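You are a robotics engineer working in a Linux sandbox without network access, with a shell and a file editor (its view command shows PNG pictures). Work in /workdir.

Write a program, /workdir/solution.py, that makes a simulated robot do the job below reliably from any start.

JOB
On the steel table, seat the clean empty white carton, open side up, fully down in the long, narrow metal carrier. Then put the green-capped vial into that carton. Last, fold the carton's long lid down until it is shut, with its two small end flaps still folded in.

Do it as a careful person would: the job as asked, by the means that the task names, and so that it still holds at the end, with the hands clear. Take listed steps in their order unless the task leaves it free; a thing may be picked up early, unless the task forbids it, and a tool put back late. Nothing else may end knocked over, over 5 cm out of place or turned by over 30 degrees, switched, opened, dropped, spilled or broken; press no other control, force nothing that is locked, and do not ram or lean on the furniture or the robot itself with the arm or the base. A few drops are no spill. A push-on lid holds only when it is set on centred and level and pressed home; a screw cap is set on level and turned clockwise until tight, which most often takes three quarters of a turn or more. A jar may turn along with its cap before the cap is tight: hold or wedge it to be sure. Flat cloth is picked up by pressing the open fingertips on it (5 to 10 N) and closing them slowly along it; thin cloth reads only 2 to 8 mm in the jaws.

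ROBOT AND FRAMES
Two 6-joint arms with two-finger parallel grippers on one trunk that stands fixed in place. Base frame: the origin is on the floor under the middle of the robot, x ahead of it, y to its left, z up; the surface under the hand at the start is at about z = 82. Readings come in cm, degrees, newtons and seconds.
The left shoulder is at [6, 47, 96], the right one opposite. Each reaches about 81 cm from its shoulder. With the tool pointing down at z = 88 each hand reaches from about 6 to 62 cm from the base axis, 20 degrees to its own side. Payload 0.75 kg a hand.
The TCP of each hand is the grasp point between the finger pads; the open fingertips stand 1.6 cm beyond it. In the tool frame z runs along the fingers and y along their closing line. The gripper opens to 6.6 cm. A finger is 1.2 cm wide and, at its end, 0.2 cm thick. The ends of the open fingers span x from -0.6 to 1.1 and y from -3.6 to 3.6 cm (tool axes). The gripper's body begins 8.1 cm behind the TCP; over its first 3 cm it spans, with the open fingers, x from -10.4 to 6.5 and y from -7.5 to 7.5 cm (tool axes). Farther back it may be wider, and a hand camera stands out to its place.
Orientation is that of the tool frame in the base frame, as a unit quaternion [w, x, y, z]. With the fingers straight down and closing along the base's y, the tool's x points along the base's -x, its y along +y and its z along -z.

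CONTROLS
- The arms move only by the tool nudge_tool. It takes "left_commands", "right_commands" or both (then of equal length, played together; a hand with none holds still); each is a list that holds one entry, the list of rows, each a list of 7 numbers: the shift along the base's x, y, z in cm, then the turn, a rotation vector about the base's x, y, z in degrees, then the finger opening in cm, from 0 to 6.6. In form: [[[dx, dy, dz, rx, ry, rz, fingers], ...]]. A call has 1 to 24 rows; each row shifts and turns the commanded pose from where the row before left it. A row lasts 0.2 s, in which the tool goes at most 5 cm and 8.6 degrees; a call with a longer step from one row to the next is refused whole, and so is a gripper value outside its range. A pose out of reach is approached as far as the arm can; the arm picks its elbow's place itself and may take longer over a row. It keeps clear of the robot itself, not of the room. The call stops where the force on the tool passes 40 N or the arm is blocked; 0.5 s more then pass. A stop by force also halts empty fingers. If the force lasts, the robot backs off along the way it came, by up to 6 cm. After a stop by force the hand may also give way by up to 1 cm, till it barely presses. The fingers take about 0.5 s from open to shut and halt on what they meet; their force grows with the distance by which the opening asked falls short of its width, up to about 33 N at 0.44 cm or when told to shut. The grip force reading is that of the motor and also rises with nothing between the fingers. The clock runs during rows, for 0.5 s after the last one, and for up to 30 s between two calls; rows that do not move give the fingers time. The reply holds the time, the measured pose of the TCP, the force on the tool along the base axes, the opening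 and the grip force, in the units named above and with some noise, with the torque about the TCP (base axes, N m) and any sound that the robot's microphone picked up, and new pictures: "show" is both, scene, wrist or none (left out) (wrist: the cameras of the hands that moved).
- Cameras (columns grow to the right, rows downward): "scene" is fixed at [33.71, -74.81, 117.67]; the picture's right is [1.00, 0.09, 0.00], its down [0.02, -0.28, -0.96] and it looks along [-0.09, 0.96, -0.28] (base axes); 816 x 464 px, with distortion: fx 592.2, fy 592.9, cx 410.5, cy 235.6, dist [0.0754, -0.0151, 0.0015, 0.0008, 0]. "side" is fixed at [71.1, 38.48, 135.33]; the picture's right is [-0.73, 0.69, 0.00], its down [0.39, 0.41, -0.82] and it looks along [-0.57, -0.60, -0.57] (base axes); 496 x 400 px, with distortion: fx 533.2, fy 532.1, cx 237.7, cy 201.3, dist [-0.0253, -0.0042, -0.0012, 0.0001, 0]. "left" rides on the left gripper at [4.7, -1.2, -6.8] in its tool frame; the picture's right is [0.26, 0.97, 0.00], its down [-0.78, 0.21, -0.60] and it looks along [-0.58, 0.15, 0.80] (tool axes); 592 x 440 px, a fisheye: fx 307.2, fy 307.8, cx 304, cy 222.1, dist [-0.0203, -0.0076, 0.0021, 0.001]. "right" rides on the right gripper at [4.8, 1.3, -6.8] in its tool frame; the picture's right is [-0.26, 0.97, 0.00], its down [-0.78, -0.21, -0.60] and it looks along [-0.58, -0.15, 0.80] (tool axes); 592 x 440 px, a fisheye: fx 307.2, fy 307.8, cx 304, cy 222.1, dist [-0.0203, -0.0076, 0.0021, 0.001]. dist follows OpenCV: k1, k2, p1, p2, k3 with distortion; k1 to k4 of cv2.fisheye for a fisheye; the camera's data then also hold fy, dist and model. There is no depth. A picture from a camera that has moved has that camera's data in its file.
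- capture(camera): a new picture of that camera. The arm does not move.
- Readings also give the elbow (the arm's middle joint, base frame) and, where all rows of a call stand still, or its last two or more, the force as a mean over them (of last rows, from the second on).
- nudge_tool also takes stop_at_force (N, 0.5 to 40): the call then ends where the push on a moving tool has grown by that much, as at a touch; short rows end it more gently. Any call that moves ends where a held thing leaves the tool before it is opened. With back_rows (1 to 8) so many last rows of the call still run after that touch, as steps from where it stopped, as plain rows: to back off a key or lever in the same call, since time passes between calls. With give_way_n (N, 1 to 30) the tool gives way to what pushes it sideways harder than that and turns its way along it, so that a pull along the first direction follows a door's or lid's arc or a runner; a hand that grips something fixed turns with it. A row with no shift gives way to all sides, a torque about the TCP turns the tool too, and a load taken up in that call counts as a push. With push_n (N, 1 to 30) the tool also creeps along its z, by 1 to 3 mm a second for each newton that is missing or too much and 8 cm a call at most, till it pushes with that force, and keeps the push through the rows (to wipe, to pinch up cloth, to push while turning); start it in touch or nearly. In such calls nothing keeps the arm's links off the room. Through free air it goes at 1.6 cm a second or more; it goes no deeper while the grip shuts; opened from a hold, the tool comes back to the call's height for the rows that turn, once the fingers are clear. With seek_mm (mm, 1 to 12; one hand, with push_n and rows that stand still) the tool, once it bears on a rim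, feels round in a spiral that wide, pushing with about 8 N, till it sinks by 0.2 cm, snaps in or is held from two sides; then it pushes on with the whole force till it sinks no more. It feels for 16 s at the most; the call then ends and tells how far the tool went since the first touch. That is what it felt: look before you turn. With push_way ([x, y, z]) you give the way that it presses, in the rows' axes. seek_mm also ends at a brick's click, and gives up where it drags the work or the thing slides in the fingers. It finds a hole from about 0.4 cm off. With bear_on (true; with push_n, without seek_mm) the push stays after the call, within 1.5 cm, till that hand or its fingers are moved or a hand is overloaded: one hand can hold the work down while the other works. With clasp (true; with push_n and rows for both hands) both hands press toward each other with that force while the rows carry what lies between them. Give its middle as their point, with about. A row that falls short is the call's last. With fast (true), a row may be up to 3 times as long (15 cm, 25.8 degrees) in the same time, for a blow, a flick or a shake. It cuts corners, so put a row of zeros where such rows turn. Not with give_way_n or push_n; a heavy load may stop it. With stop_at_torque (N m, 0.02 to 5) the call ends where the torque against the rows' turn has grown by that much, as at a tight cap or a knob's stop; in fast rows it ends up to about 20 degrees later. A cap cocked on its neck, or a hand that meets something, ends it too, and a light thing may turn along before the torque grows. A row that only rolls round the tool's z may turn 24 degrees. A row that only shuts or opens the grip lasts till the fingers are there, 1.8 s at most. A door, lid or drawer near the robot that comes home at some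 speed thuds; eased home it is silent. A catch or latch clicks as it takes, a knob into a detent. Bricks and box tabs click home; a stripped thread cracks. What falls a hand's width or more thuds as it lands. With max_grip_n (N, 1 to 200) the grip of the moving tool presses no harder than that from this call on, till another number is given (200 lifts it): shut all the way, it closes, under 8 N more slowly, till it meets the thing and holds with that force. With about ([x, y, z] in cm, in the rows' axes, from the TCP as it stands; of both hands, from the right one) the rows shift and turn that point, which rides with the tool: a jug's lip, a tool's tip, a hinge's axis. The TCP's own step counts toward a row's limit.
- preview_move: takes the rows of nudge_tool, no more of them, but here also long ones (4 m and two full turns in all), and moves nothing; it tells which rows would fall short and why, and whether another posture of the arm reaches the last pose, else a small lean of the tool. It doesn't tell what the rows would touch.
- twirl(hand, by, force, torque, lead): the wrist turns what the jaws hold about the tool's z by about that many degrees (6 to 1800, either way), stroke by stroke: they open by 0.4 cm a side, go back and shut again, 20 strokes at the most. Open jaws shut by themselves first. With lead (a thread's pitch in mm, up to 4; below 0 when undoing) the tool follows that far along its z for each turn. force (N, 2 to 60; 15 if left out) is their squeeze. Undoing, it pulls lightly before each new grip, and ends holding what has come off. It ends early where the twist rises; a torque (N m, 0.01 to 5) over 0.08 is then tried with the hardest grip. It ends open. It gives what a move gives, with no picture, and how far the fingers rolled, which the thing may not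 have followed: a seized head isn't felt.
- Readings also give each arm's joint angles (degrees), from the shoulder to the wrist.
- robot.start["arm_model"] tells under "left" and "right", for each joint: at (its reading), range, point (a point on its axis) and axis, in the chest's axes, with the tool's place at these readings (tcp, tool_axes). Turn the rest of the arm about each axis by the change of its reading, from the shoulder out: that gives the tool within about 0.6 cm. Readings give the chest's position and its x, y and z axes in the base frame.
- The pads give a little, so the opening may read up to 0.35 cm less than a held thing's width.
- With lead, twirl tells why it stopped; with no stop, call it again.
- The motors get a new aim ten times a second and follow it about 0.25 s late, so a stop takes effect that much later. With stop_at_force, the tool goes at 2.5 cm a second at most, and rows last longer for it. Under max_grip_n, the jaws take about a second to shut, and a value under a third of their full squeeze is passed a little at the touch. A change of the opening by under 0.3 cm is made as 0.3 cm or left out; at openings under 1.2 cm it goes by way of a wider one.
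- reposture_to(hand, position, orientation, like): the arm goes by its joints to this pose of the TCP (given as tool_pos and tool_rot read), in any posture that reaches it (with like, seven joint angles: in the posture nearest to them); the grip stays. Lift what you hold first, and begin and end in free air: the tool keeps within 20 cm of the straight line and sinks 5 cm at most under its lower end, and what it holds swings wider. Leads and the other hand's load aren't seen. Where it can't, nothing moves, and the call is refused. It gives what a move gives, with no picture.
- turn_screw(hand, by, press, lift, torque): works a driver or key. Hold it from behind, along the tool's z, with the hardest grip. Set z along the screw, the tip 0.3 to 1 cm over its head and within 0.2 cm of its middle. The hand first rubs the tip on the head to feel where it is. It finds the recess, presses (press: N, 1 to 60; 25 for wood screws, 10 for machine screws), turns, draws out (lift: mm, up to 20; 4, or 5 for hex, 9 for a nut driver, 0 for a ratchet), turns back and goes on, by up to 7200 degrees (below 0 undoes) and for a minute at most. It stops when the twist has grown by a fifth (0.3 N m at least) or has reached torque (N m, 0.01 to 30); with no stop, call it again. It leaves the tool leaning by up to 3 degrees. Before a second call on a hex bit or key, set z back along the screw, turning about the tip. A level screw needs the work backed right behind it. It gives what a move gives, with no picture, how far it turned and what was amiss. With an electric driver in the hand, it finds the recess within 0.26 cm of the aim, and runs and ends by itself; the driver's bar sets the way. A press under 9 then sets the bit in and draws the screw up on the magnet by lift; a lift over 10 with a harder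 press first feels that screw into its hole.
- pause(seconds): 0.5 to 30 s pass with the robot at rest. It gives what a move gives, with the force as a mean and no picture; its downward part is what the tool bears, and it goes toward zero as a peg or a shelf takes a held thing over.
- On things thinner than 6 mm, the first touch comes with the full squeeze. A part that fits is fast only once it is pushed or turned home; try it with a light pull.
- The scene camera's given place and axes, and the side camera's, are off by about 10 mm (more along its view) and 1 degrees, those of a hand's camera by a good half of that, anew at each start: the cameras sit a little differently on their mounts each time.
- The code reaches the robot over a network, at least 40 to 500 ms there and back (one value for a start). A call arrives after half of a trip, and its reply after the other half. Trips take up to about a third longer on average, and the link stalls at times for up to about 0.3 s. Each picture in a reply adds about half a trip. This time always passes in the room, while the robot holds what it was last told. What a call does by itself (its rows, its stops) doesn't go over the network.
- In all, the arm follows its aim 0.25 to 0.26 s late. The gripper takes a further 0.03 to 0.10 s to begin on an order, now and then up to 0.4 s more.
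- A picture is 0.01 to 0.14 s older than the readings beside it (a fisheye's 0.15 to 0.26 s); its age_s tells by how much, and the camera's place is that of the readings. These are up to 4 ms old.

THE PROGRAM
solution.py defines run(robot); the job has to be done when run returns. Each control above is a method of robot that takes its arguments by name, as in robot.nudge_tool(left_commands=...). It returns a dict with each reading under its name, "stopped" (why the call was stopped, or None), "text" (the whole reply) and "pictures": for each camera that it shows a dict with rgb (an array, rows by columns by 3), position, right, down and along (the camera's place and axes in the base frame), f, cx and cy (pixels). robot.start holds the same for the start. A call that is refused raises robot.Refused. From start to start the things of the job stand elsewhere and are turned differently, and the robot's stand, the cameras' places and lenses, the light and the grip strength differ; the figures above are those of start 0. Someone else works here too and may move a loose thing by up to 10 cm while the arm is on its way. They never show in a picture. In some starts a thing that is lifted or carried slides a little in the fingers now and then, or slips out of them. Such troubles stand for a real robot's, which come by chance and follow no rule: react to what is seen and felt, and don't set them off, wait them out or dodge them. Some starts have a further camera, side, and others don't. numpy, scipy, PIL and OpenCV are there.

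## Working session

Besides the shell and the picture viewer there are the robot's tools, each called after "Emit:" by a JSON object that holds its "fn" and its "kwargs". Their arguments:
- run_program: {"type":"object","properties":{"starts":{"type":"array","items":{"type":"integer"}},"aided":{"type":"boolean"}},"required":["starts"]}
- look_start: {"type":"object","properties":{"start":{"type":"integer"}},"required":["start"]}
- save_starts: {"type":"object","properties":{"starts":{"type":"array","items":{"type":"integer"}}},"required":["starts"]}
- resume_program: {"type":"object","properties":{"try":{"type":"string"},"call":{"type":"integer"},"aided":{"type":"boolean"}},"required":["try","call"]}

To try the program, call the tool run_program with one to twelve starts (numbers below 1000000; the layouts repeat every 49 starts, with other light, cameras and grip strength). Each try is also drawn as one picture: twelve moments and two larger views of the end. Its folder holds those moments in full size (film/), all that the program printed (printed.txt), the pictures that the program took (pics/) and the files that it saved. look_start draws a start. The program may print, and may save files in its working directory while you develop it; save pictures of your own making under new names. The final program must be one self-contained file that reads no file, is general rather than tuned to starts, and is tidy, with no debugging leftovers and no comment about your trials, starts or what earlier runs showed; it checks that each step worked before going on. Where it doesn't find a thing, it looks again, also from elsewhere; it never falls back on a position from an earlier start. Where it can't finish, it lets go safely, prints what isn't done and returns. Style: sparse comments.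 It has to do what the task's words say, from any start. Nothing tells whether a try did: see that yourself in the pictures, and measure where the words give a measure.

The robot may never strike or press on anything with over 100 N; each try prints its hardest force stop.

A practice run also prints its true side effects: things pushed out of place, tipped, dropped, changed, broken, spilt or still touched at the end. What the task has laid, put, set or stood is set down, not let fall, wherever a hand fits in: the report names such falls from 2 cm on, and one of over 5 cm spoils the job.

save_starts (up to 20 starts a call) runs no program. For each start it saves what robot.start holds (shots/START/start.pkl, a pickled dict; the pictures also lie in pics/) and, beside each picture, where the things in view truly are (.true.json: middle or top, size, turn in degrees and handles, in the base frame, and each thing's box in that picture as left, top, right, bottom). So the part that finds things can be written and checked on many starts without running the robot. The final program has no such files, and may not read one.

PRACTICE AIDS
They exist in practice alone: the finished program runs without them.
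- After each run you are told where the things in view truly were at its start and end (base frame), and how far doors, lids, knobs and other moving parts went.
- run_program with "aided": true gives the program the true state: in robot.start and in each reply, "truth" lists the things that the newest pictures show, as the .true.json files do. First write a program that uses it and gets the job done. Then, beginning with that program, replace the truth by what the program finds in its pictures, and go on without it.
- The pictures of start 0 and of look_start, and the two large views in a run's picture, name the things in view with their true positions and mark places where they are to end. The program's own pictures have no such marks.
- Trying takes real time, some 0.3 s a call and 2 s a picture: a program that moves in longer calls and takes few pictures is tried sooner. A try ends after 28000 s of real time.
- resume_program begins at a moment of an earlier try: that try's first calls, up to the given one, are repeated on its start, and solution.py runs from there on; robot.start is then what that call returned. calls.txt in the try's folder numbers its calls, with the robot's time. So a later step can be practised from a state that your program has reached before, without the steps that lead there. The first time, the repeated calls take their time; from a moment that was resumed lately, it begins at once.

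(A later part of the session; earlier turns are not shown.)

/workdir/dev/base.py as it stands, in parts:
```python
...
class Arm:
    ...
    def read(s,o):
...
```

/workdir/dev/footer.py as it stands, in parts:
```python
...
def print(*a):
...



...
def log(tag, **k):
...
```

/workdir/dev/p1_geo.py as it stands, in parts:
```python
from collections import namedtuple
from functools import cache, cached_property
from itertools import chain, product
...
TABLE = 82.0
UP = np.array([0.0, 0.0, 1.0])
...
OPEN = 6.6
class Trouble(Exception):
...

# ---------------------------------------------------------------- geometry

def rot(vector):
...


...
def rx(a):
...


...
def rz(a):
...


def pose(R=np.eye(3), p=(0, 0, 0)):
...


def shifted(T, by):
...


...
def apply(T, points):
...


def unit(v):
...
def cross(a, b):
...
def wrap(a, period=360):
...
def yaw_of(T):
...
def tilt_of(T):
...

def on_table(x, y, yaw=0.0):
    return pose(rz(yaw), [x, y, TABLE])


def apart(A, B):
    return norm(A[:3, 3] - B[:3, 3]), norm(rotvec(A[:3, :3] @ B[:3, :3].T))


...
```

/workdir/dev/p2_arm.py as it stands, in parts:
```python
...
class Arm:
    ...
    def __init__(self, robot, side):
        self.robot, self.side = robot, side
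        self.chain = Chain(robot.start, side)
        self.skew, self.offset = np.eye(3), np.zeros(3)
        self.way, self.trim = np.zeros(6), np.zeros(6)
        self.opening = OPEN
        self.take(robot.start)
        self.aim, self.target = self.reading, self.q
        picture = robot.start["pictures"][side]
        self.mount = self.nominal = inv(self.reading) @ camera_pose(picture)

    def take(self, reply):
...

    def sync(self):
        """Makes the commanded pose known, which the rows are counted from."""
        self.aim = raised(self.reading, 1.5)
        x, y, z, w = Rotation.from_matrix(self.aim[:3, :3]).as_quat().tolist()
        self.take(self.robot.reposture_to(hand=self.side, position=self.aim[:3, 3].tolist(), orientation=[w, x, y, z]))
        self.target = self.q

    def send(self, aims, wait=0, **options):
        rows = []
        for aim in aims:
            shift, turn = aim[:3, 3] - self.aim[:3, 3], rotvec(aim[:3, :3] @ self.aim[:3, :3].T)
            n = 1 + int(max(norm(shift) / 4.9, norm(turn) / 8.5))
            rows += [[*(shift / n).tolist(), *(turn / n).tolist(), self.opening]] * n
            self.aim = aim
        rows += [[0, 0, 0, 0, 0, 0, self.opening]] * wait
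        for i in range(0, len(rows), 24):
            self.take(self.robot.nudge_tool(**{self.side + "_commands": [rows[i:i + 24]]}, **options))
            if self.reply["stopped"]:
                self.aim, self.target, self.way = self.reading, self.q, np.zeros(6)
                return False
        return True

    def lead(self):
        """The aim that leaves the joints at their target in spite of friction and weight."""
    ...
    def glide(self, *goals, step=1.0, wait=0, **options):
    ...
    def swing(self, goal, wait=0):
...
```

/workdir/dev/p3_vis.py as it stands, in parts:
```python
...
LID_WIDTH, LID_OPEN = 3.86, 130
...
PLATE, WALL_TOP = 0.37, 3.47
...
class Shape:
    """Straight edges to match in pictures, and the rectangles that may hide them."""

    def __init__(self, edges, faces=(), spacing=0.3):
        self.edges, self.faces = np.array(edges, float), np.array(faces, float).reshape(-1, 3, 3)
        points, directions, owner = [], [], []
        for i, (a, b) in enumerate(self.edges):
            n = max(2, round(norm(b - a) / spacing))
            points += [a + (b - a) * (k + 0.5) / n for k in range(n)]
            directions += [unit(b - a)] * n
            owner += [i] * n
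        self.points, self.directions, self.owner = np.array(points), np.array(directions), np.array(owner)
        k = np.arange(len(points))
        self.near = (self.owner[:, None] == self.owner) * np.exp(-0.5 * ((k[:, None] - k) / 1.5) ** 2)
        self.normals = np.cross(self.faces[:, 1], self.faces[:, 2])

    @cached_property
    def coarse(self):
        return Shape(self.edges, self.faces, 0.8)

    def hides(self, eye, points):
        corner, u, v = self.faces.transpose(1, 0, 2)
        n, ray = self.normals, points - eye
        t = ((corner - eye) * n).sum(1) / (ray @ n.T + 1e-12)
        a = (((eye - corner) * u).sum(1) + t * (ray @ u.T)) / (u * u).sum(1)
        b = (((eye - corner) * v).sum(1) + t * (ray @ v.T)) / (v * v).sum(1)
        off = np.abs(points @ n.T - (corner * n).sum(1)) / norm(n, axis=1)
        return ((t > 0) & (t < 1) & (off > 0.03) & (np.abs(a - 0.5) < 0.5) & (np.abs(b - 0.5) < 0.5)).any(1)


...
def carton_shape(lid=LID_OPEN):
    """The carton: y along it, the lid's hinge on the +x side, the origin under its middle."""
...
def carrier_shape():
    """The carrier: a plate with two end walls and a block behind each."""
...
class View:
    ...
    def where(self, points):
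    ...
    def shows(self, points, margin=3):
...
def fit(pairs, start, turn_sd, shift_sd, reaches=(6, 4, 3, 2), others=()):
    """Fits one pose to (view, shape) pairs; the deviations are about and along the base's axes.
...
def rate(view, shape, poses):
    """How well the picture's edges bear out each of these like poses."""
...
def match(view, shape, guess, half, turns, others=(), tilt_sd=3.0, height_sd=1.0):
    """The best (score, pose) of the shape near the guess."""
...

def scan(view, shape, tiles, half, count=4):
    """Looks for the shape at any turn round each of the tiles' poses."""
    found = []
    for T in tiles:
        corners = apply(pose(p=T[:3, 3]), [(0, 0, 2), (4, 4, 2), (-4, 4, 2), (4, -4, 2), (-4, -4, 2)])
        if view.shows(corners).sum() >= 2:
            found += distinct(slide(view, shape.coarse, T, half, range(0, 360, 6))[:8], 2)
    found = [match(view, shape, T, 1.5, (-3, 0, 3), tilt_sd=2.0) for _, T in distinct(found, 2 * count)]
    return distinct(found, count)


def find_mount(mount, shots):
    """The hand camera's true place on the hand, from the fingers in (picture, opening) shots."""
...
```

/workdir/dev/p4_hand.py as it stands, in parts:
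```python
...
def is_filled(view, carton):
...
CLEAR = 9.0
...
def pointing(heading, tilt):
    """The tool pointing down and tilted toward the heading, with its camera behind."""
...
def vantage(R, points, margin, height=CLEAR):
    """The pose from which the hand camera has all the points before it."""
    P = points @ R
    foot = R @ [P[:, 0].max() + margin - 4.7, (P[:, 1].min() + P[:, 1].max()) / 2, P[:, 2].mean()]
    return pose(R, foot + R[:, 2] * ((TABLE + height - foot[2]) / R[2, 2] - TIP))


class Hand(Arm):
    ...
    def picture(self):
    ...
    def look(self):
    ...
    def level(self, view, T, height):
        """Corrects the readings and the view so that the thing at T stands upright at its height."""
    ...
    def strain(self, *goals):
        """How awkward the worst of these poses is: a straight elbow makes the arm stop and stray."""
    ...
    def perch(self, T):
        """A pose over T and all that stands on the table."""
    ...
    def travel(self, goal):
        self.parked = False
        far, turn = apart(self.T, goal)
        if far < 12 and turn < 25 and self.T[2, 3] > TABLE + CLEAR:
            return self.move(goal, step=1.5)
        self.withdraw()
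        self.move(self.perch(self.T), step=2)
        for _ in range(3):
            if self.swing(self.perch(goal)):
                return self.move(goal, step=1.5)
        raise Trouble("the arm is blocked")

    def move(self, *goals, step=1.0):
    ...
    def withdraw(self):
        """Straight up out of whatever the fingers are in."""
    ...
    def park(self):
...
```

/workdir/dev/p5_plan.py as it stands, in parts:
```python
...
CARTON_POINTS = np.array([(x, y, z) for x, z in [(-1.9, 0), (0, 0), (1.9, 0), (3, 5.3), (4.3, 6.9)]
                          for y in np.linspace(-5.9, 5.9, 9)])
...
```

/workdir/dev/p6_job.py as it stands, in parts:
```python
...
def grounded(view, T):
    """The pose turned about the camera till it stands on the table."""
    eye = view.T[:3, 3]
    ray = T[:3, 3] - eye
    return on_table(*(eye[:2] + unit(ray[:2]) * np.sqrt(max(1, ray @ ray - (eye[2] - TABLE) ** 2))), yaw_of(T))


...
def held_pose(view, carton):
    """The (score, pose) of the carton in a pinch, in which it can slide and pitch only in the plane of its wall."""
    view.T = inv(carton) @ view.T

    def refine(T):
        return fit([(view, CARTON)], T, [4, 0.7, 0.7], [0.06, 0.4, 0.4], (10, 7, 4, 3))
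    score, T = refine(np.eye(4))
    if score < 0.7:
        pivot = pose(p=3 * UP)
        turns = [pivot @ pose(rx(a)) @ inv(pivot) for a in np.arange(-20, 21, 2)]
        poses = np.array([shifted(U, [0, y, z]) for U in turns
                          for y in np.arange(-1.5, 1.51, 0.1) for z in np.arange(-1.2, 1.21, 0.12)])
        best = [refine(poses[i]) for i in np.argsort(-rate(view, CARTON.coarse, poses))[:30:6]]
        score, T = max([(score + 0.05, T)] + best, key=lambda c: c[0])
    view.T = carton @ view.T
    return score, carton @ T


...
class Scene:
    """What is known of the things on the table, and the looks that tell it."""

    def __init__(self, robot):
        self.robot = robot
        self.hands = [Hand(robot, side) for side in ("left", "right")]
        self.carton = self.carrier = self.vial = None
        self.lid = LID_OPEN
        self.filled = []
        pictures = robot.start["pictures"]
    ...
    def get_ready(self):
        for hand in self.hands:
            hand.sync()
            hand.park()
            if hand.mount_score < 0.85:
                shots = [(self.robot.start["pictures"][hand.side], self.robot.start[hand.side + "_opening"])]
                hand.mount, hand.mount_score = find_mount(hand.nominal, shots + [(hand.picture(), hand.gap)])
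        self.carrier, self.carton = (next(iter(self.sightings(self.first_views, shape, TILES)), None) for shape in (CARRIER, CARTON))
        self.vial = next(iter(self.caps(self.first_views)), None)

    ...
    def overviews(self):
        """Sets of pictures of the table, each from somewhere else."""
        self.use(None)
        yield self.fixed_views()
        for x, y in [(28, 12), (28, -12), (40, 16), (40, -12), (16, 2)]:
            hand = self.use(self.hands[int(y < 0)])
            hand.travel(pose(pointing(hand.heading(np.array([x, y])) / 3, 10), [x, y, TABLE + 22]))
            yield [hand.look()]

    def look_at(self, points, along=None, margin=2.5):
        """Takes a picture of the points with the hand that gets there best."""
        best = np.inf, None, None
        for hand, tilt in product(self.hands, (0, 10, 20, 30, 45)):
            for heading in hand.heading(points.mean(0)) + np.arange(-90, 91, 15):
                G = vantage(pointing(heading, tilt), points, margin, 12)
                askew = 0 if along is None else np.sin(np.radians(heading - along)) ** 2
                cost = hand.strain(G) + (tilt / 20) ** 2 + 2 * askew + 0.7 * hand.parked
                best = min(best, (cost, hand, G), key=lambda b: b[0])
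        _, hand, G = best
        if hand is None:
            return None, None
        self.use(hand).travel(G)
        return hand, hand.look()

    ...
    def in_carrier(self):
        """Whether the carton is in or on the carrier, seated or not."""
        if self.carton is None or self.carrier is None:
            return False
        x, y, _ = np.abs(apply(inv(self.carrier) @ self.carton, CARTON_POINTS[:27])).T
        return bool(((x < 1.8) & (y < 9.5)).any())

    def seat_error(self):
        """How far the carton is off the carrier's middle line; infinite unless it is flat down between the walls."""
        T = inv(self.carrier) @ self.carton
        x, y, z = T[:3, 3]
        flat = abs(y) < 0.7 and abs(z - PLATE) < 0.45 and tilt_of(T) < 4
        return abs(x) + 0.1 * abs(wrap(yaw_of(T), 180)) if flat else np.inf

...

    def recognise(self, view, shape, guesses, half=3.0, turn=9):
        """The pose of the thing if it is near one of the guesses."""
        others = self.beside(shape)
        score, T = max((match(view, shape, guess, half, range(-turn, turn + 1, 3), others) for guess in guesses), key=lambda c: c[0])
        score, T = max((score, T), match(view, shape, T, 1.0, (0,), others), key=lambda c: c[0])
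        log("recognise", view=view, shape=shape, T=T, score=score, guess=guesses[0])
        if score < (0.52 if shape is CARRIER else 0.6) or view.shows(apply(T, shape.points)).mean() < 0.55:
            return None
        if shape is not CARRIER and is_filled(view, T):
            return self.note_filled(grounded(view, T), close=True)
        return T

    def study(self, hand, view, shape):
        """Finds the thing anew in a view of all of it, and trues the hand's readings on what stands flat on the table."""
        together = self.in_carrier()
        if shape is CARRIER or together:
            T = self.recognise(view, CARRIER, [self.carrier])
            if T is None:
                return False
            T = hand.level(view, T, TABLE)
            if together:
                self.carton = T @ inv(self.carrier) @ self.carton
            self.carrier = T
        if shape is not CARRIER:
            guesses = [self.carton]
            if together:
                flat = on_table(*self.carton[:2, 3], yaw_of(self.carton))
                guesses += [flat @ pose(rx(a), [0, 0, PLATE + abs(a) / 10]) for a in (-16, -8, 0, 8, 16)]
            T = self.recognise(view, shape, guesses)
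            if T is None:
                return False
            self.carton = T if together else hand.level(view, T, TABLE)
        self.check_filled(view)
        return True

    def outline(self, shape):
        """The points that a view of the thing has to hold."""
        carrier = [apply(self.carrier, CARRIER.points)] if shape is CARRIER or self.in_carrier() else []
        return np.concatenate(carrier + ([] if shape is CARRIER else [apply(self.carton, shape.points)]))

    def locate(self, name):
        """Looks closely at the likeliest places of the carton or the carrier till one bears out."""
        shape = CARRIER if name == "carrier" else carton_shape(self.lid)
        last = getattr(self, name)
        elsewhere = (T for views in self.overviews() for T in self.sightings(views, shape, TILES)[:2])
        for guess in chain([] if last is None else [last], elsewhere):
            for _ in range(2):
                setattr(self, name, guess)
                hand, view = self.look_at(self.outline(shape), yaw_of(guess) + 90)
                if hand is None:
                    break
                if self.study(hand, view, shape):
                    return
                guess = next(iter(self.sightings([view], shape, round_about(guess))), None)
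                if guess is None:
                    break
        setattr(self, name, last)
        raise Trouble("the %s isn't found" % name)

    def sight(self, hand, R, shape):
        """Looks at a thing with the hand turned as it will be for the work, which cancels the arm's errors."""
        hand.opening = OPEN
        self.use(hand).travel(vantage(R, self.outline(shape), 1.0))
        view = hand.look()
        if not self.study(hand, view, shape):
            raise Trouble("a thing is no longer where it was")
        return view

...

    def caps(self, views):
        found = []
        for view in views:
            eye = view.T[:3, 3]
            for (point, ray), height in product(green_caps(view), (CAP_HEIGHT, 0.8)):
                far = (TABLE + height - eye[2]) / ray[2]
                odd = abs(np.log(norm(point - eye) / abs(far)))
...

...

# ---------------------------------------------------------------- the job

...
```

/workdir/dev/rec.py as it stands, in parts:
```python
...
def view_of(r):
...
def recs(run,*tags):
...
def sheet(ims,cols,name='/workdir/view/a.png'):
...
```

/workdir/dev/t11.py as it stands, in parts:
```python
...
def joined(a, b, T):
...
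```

```bash
cd /workdir/dev; cp -r /workdir/dev /tmp/dev_v018; python - <<'E'
import re
def sub(f,a,b,n=1):
    s=open(f).read();assert a in s,(f,a);open(f,'w').write(s.replace(a,b,n))
# geometry
sub('p1_geo.py','''def on_table(x, y, yaw=0.0):
    return pose(rz(yaw), [x, y, TABLE])
''','''def on_table(x, y, yaw=0.0):
    return pose(rz(yaw), [x, y, TABLE])


def flattened(T, height=TABLE):
    return pose(rz(yaw_of(T)), [*T[:2, 3], height])
''')
sub('p1_geo.py','''# ---------------------------------------------------------------- geometry
''','''def first(pair):
    return pair[0]


# ---------------------------------------------------------------- geometry
''')
for f in ('p3_vis.py','p5_plan.py'):
    s=open(f).read()
    s=re.sub(r'key=lambda (\w): \1\[0\]','key=first',s);s=re.sub(r'key=lambda (\w): -\1\[0\]','key=first, reverse=True',s);open(f,'w').write(s)
# arm
sub('p2_arm.py','''        self.aim, self.target = self.reading, self.q
        picture''','''        self.lose_aim()
        picture''')
s=open('p2_arm.py').read()
a=s.index('    def sync(self):');b=s.index('    def send(self')
s=s[:a]+'''    def lose_aim(self):
        self.target, self.way, self.adrift = self.q, np.zeros(6), True
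        self.aim = self.lead()

    def sync(self):
        """Makes the commanded pose known, which the rows are counted from."""
        inward = unit((self.chain.shoulder - self.reading[:3, 3]) * [1, 1, 0])
        x, y, z, w = Rotation.from_matrix(self.reading[:3, :3]).as_quat().tolist()
        for back in (2, 6):
            aim = shifted(self.reading, 1.5 * UP + back * inward)
            with suppress(self.robot.Refused):
                self.take(self.robot.reposture_to(hand=self.side, position=aim[:3, 3].tolist(), orientation=[w, x, y, z],
                                                  like=self.reply[self.side + "_joint angles"]))
                self.aim, self.target, self.adrift = aim, self.q, bool(self.reply["stopped"])
                return

'''+s[b:]
s=s.replace("                self.aim, self.target, self.way = self.reading, self.q, np.zeros(6)\n","                self.lose_aim()\n")
open('p2_arm.py','w').write(s)
sub('p1_geo.py','from functools','from contextlib import suppress\nfrom functools')
sub('p3_vis.py','''    def hides(self''','''    def joined(self, other, T):
        faces = np.concatenate([apply(T, other.faces[:, :1]), other.faces[:, 1:] @ T[:3, :3].T], 1)
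        return Shape(np.concatenate([self.edges, apply(T, other.edges)]), np.concatenate([self.faces, faces]))

    def hides(self''')
sub('p3_vis.py','''def scan(view''','''def recognise(view, shape, guesses, others=()):
    """The best (score, pose) of the shape near the guesses, from a camera that may nod by some degrees."""
    best, eye = (0.0, guesses[0]), pose(p=view.T[:3, 3])
    axis = unit(cross(guesses[0][:3, 3] - eye[:3, 3], UP))
    for angle in (0, -3, 3, -6, 6):
        if best[0] < 0.75:
            nod = eye @ pose(rot(axis * angle)) @ inv(eye)
            best = max(best, *(match(view, shape, nod @ T, 3.0, range(-9, 10, 3), others) for T in guesses), key=first)
    return max(best, match(view, shape, best[1], 1.0, (0,), others), key=first)


def scan(view''')
sub('p4_hand.py','''        if far < 12 and turn < 25 and self.T[2, 3] > TABLE + CLEAR:
            return self.move(goal, step=1.5)
        self.withdraw()
        self.move(self.perch(self.T), step=2)
        for _ in range(3):
            if self.swing(self.perch(goal)):
                return self.move(goal, step=1.5)
        raise Trouble("the arm is blocked")
''','''        if far < 12 and turn < 25 and self.T[2, 3] > TABLE + CLEAR + 1 and not self.adrift:
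            return self.move(goal, step=1.5)
        self.withdraw()
        self.glide(self.perch(self.T), step=2)
        for _ in range(3):
            if self.adrift:
                self.sync()
            if self.swing(self.perch(goal)):
                return self.move(goal, step=1.5)
        raise Trouble("the arm is blocked")
''')
sub('p4_hand.py','''    P = points @ R
''','''    P, height = points @ R, height + 5 * norm(R[:2, 2]) ** 2
''')
E
cat > /tmp/p6_head.py <<'E'
from p5_plan import *


# ---------------------------------------------------------------- finding things

CARTON, CARRIER = carton_shape(LID_OPEN), carrier_shape()
TILES = [on_table(x, y) for x in range(23, 64, 10) for y in range(-25, 26, 10)]


def grounded(view, T):
    """The pose turned about the camera till it stands on the table."""
    eye = view.T[:3, 3]
    ray = T[:3, 3] - eye
    return on_table(*(eye[:2] + unit(ray[:2]) * np.sqrt(max(1, ray @ ray - (eye[2] - TABLE) ** 2))), yaw_of(T))


def alike(A, B):
    return norm(A[:2, 3] - B[:2, 3]) < 4.5 and abs(wrap(yaw_of(A) - yaw_of(B), 180)) < 15


def round_about(T):
    return [on_table(T[0, 3] + x, T[1, 3] + y) for x in (-9, 0, 9) for y in (-9, 0, 9)]


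def held_pose(view, shape, carton):
    """The (score, pose) of the carton in a pinch, in which it can slide and pitch only in the plane of its wall."""
    view.T = inv(carton) @ view.T

    def refine(T):
        return fit([(view, shape)], T, [4, 0.7, 0.7], [0.06, 0.4, 0.4], (10, 7, 4, 3))
    score, T = refine(np.eye(4))
    if score < 0.7:
        pivot = pose(p=3 * UP)
        turns = [pivot @ pose(rx(a)) @ inv(pivot) for a in np.arange(-20, 21, 2)]
        poses = np.array([shifted(U, [0, y, z]) for U in turns
                          for y in np.arange(-1.5, 1.51, 0.1) for z in np.arange(-1.2, 1.21, 0.12)])
        best = [refine(poses[i]) for i in np.argsort(-rate(view, shape.coarse, poses))[:30:6]]
        score, T = max((score + 0.05, T), *best, key=first)
    view.T = carton @ view.T
    return score, carton @ T


def find_lid(view, carton, lid, others):
    """The (score, pose, lid angle) that suits the picture best; the known angle stands unless another is clearly better."""
    fits = {a: fit([(view, carton_shape(a))], carton, [1] * 3, [0.2] * 3, (4, 3, 2), others) for a in range(0, 166, 5)}
    log("lids", scores=np.array([s for s, _ in fits.values()]))
    lid = max(fits, key=lambda a: fits[a][0] + 0.03 * (a == lid))
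    return *fits[lid], lid


def find_seated(view, carrier, seat, lid):
    """The (carrier's pose, carton's pose in it, lid angle) if the carton stands flat on the carrier's plate."""
    shape = carton_shape(lid)
    _, K = recognise(view, CARRIER.joined(shape, seat), [carrier])
    _, K = match(view, CARRIER, K, 0.5, (0,), [(shape, K @ seat)], 0.5, 0.1)
    _, C = match(view, shape, K @ seat, 1.5, (-3, 0, 3), [(CARRIER, K)], 0.5, 0.1)
    _, C, lid = find_lid(view, C, lid, [(CARRIER, K)])
    shape, seat = carton_shape(lid), flattened(inv(K) @ C, PLATE)
    _, K = fit([(view, CARRIER.joined(shape, seat))], K, [2] * 3, [0.5] * 3, (3, 2))
    under, K1 = fit([(view, CARRIER)], K, [0.5] * 3, [0.2, 0.2, 0.1], (3, 2), [(shape, K @ seat)])
    over, C = fit([(view, shape)], K @ seat, [3] * 3, [1] * 3, (4, 3, 2), [(CARRIER, K)])
    far, turn = apart(C, K @ seat)
    log("seated", view=view, T=K, seat=seat, rel=np.r_[seat[:2, 3], wrap(yaw_of(seat), 180)], s=np.r_[under, over, far, turn], lid=lid)
    if under > 0.5 and over > 0.52 and far < 0.8 and turn < 5 and abs(seat[1, 3]) < 0.8:
        return K, seat, lid


class Scene:
    """What is known of the things on the table, and the looks that tell it."""

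    def __init__(self, robot):
        self.robot = robot
        self.hands = [Hand(robot, side) for side in ("left", "right")]
        self.carton = self.carrier = self.vial = None
        self.lid, self.lying, self.filled = LID_OPEN, False, []
        pictures = robot.start["pictures"]
        self.fixed = [name for name in ("scene", "side") if name in pictures]
        self.first_views = [View(pictures[name]) for name in self.fixed] + [h.view(pictures[h.side]) for h in self.hands]

    def get_ready(self):
        for hand in self.hands:
            hand.park()
            if hand.mount_score < 0.85:
                shots = [(self.robot.start["pictures"][hand.side], self.robot.start[hand.side + "_opening"])]
                hand.mount, hand.mount_score = find_mount(hand.nominal, shots + [(hand.picture(), hand.gap)])
        for name in ("carrier", "carton"):
            setattr(self, name, next(iter(self.sightings(self.first_views, self.shape(name), TILES)), None))
        self.vial = next(iter(self.caps(self.first_views)), None)

    def shape(self, name):
        return CARRIER if name == "carrier" else carton_shape(self.lid)

    def beside(self, name):
        other = "carton" if name == "carrier" else "carrier"
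        return [] if getattr(self, other) is None else [(self.shape(other), getattr(self, other))]

    def use(self, hand):
        for other in self.hands:
            if other is not hand:
                other.park()
        return hand

    def fixed_views(self):
        return [View(self.robot.capture(camera=name)["pictures"][name]) for name in self.fixed]

    def overviews(self):
        """Sets of pictures of the table, each from somewhere else."""
        self.use(None)
        yield self.fixed_views()
        for x, y in [(28, 12), (28, -12), (40, 16), (40, -12), (16, 2)]:
            hand = self.use(self.hands[int(y < 0)])
            hand.travel(pose(pointing(hand.heading(np.array([x, y])) / 3, 10), [x, y, TABLE + 22]))
            yield [hand.look()]

    def look_at(self, points, along=None, margin=2.5):
        """Takes a picture of the points with the hand that gets there best."""
        best = np.inf, None, None
        for hand, tilt in product(self.hands, (0, 10, 20, 30, 45)):
            for heading in hand.heading(points.mean(0)) + np.arange(-90, 91, 15):
                G = vantage(pointing(heading, tilt), points, margin, 12)
                askew = 0 if along is None else np.sin(np.radians(heading - along)) ** 2
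                cost = hand.strain(G) + (tilt / 20) ** 2 + 2 * askew + 0.7 * hand.parked
                best = min(best, (cost, hand, G), key=first)
        _, hand, G = best
        if hand is None:
            return None, None
        self.use(hand).travel(G)
        return hand, hand.look()

    def sightings(self, views, shape, tiles):
        found = []
        for view in views:
            for score, T in scan(view, shape, tiles, 5.5):
                if shape is not CARRIER and score > 0.55 and is_filled(view, T):
                    self.note_filled(grounded(view, T))
                elif score > 0.5:
                    found.append((score, grounded(view, T)))
        found = [(score, T) for score, T in found if not any(alike(T, F) for F in self.filled)]
        pooled = [(sum((s - 0.45) ** 2 for s, U in found if alike(T, U)) + score / 100, T) for score, T in found]
        kept = []
        for _, T in sorted(pooled, key=first, reverse=True):
            if not any(alike(T, U) for U in kept):
                kept.append(T)
        return kept

    def note_filled(self, T, close=False):
        if close:
            self.filled = [F for F in self.filled if not alike(F, T)]
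        if not any(alike(F, T) for F in self.filled):
            self.filled.append(T)

    def check_filled(self, view):
        for F in self.filled:
            if view.shows(apply(F, CARTON.points)).mean() > 0.7:
                score, T = match(view, CARTON, F, 3.5, range(-9, 10, 3), tilt_sd=1.5, height_sd=0.4)
                if score > 0.55 and is_filled(view, T):
                    self.note_filled(flattened(T), close=True)

    def in_carrier(self):
        """Whether the carton is in or on the carrier, seated or not."""
        if self.carton is None or self.carrier is None:
            return False
        x, y, _ = np.abs(apply(inv(self.carrier) @ self.carton, CARTON_POINTS[:27])).T
        return bool(((x < 1.8) & (y < 9.5)).any())

    def seat_error(self):
        """How far the carton is off the carrier's middle line; infinite unless it is flat down between the walls."""
        if not self.in_carrier():
            return np.inf
        T = inv(self.carrier) @ self.carton
        x, y, z = T[:3, 3]
        flat = abs(y) < 0.8 and abs(z - PLATE) < 0.5 and tilt_of(T) < 5
        return abs(x) + 0.05 * abs(wrap(yaw_of(T), 180)) if flat else np.inf

    def find(self, view, name, guesses):
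        """The pose of the carton or the carrier if it is near one of the guesses."""
        shape, others, lid = self.shape(name), self.beside(name), self.lid
        score, T = recognise(view, shape, guesses, others)
        if name == "carton":
            score, T, lid = find_lid(view, T, lid, others)
        log("recognise", view=view, shape=shape, T=T, score=score, guess=guesses[0], lid=lid)
        if score < (0.58 if name == "carton" else 0.55) or view.shows(apply(T, shape.points)).mean() < 0.55:
            return None
        if name == "carton" and is_filled(view, T):
            return self.note_filled(grounded(view, T), close=True)
        self.lid = lid
        return T

    def study(self, hand, view, name):
        """Finds the thing anew in a view of all of it, and trues the hand's readings on what stands flat on the table."""
        if not self.in_carrier():
            T = self.find(view, name, [getattr(self, name)])
            if T is not None:
                setattr(self, name, hand.level(view, T, TABLE))
                self.check_filled(view)
            return T is not None
        seat = inv(self.carrier) @ self.carton
        seated = find_seated(view, self.carrier, flattened(seat, PLATE), self.lid)
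        T, seat, self.lid = seated or (self.find(view, "carrier", [self.carrier]), seat, self.lid)
        if T is None:
            return False
        self.carrier = hand.level(view, T, TABLE)
        self.carton = self.carrier @ seat
        self.check_filled(view)
        if seated or name == "carrier":
            return True
        perched = [flattened(self.carton) @ pose(rx(a), [0, 0, PLATE + abs(a) / 10]) for a in (-16, -8, 0, 8, 16)]
        T = self.find(view, "carton", [self.carton] + perched)
        if T is not None:
            self.carton = T
        return T is not None

    def outline(self, name):
        """The points that a view of the thing has to hold."""
        names = ("carrier", "carton") if self.in_carrier() else (name,)
        return np.concatenate([apply(getattr(self, n), self.shape(n).points) for n in names])

    def locate(self, name):
        """Looks closely at the likeliest places of the carton or the carrier till one bears out."""
        last = getattr(self, name)
        elsewhere = (T for views in self.overviews() for T in self.sightings(views, self.shape(name), TILES)[:2])
        for guess in chain([] if last is None else [last], elsewhere):
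            for _ in range(2):
                setattr(self, name, guess)
                hand, view = self.look_at(self.outline(name), yaw_of(guess) + 90)
                if hand is None:
                    break
                if self.study(hand, view, name):
                    return
                guess = next(iter(self.sightings([view], self.shape(name), round_about(guess))), None)
                if guess is None:
                    break
        setattr(self, name, None)
        raise Trouble("the %s isn't found" % name)

    def sight(self, hand, R, name):
        """Looks at a thing with the hand turned as it will be for the work, which cancels the arm's errors."""
        hand.opening = OPEN
        self.use(hand).travel(vantage(R, self.outline(name), 1.0))
        view = hand.look()
        if not self.study(hand, view, name):
            raise Trouble("the %s is no longer where it was" % name)
        return view

    def refine(self, view, name, half=0.9, least=0.45):
        """Takes the thing's pose from a close view of a part of it."""
        score, T = match(view, self.shape(name), getattr(self, name), half, (-2, 0, 2), self.beside(name), 0.7, 0.25)
        log("refine", view=view, shape=self.shape(name), T=T, score=score, guess=getattr(self, name))
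        if score < least:
            raise Trouble("the %s is no longer where it was" % name)
        setattr(self, name, T)

E
python - <<'E'
s=open('/workdir/dev/p6_job.py').read()
print(s.index('    def caps(self'),s.index('# ---------------------------------------------------------------- the job'))
E
cat > t15.py <<'E'
from rec import *
ims=[]
for run in ['019_start4','019_start5','019_start11','018_start7']:
    for r in recs(run,'vial')[:3]:
        v=view_of(r);uv=v.where(r['cap'][None])[0]
        ims.append(cv2.resize(cv2.getRectSubPix(v.rgb[...,::-1].copy(),(180,180),tuple(map(float,uv-[0,20]))),None,fx=2,fy=2,interpolation=cv2.INTER_CUBIC))
        print(run,r['cap'],r['truth']['V'],v.T[:3,3])
sheet(ims,6)
E
python t15.py
```

```text
10503 12603
019_start4 [ 34.25 -14.05  86.18] [ 34.2 -13.8  83.7] [ 29.02 -19.37 102.97]
019_start4 [ 33.7  -14.39  85.48] [ 34.2 -13.8  83.7] [28.14 -6.31 94.43]
019_start4 [ 33.65 -14.29  85.7 ] [ 34.2 -13.8  83.7] [28.   -7.26 92.46]
019_start5 [ 27.21 -14.35  85.61] [ 27.3 -13.8  83.7] [ 22.96 -18.73 102.05]
019_start5 [ 27.35 -14.26  85.78] [ 27.3 -13.8  83.7] [ 23.94 -17.81  97.23]
019_start5 [ 27.35 -14.31  85.56] [ 27.3 -13.8  83.7] [ 24.25 -17.81  94.85]
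019_start11 [ 23.17 -18.26  86.06] [ 23.4 -18.8  83.7] [ 19.69 -24.04 103.16]
019_start11 [ 22.98 -18.57  85.74] [ 23.4 -18.8  83.7] [ 19.82 -22.1   98.76]
019_start11 [ 23.01 -18.67  85.59] [ 23.4 -18.8  83.7] [ 19.42 -22.31  96.46]
018_start7 [ 34.95 -13.08  85.14] [ 34.1 -13.8  83.7] [ 31.18 -16.04 101.69]
018_start7 [ 34.76 -13.45  85.66] [ 34.1 -13.8  83.7] [29.4  -5.43 93.72]
018_start7 [ 34.65 -13.32  85.71] [ 34.1 -13.8  83.7] [29.54 -6.56 91.69]
```

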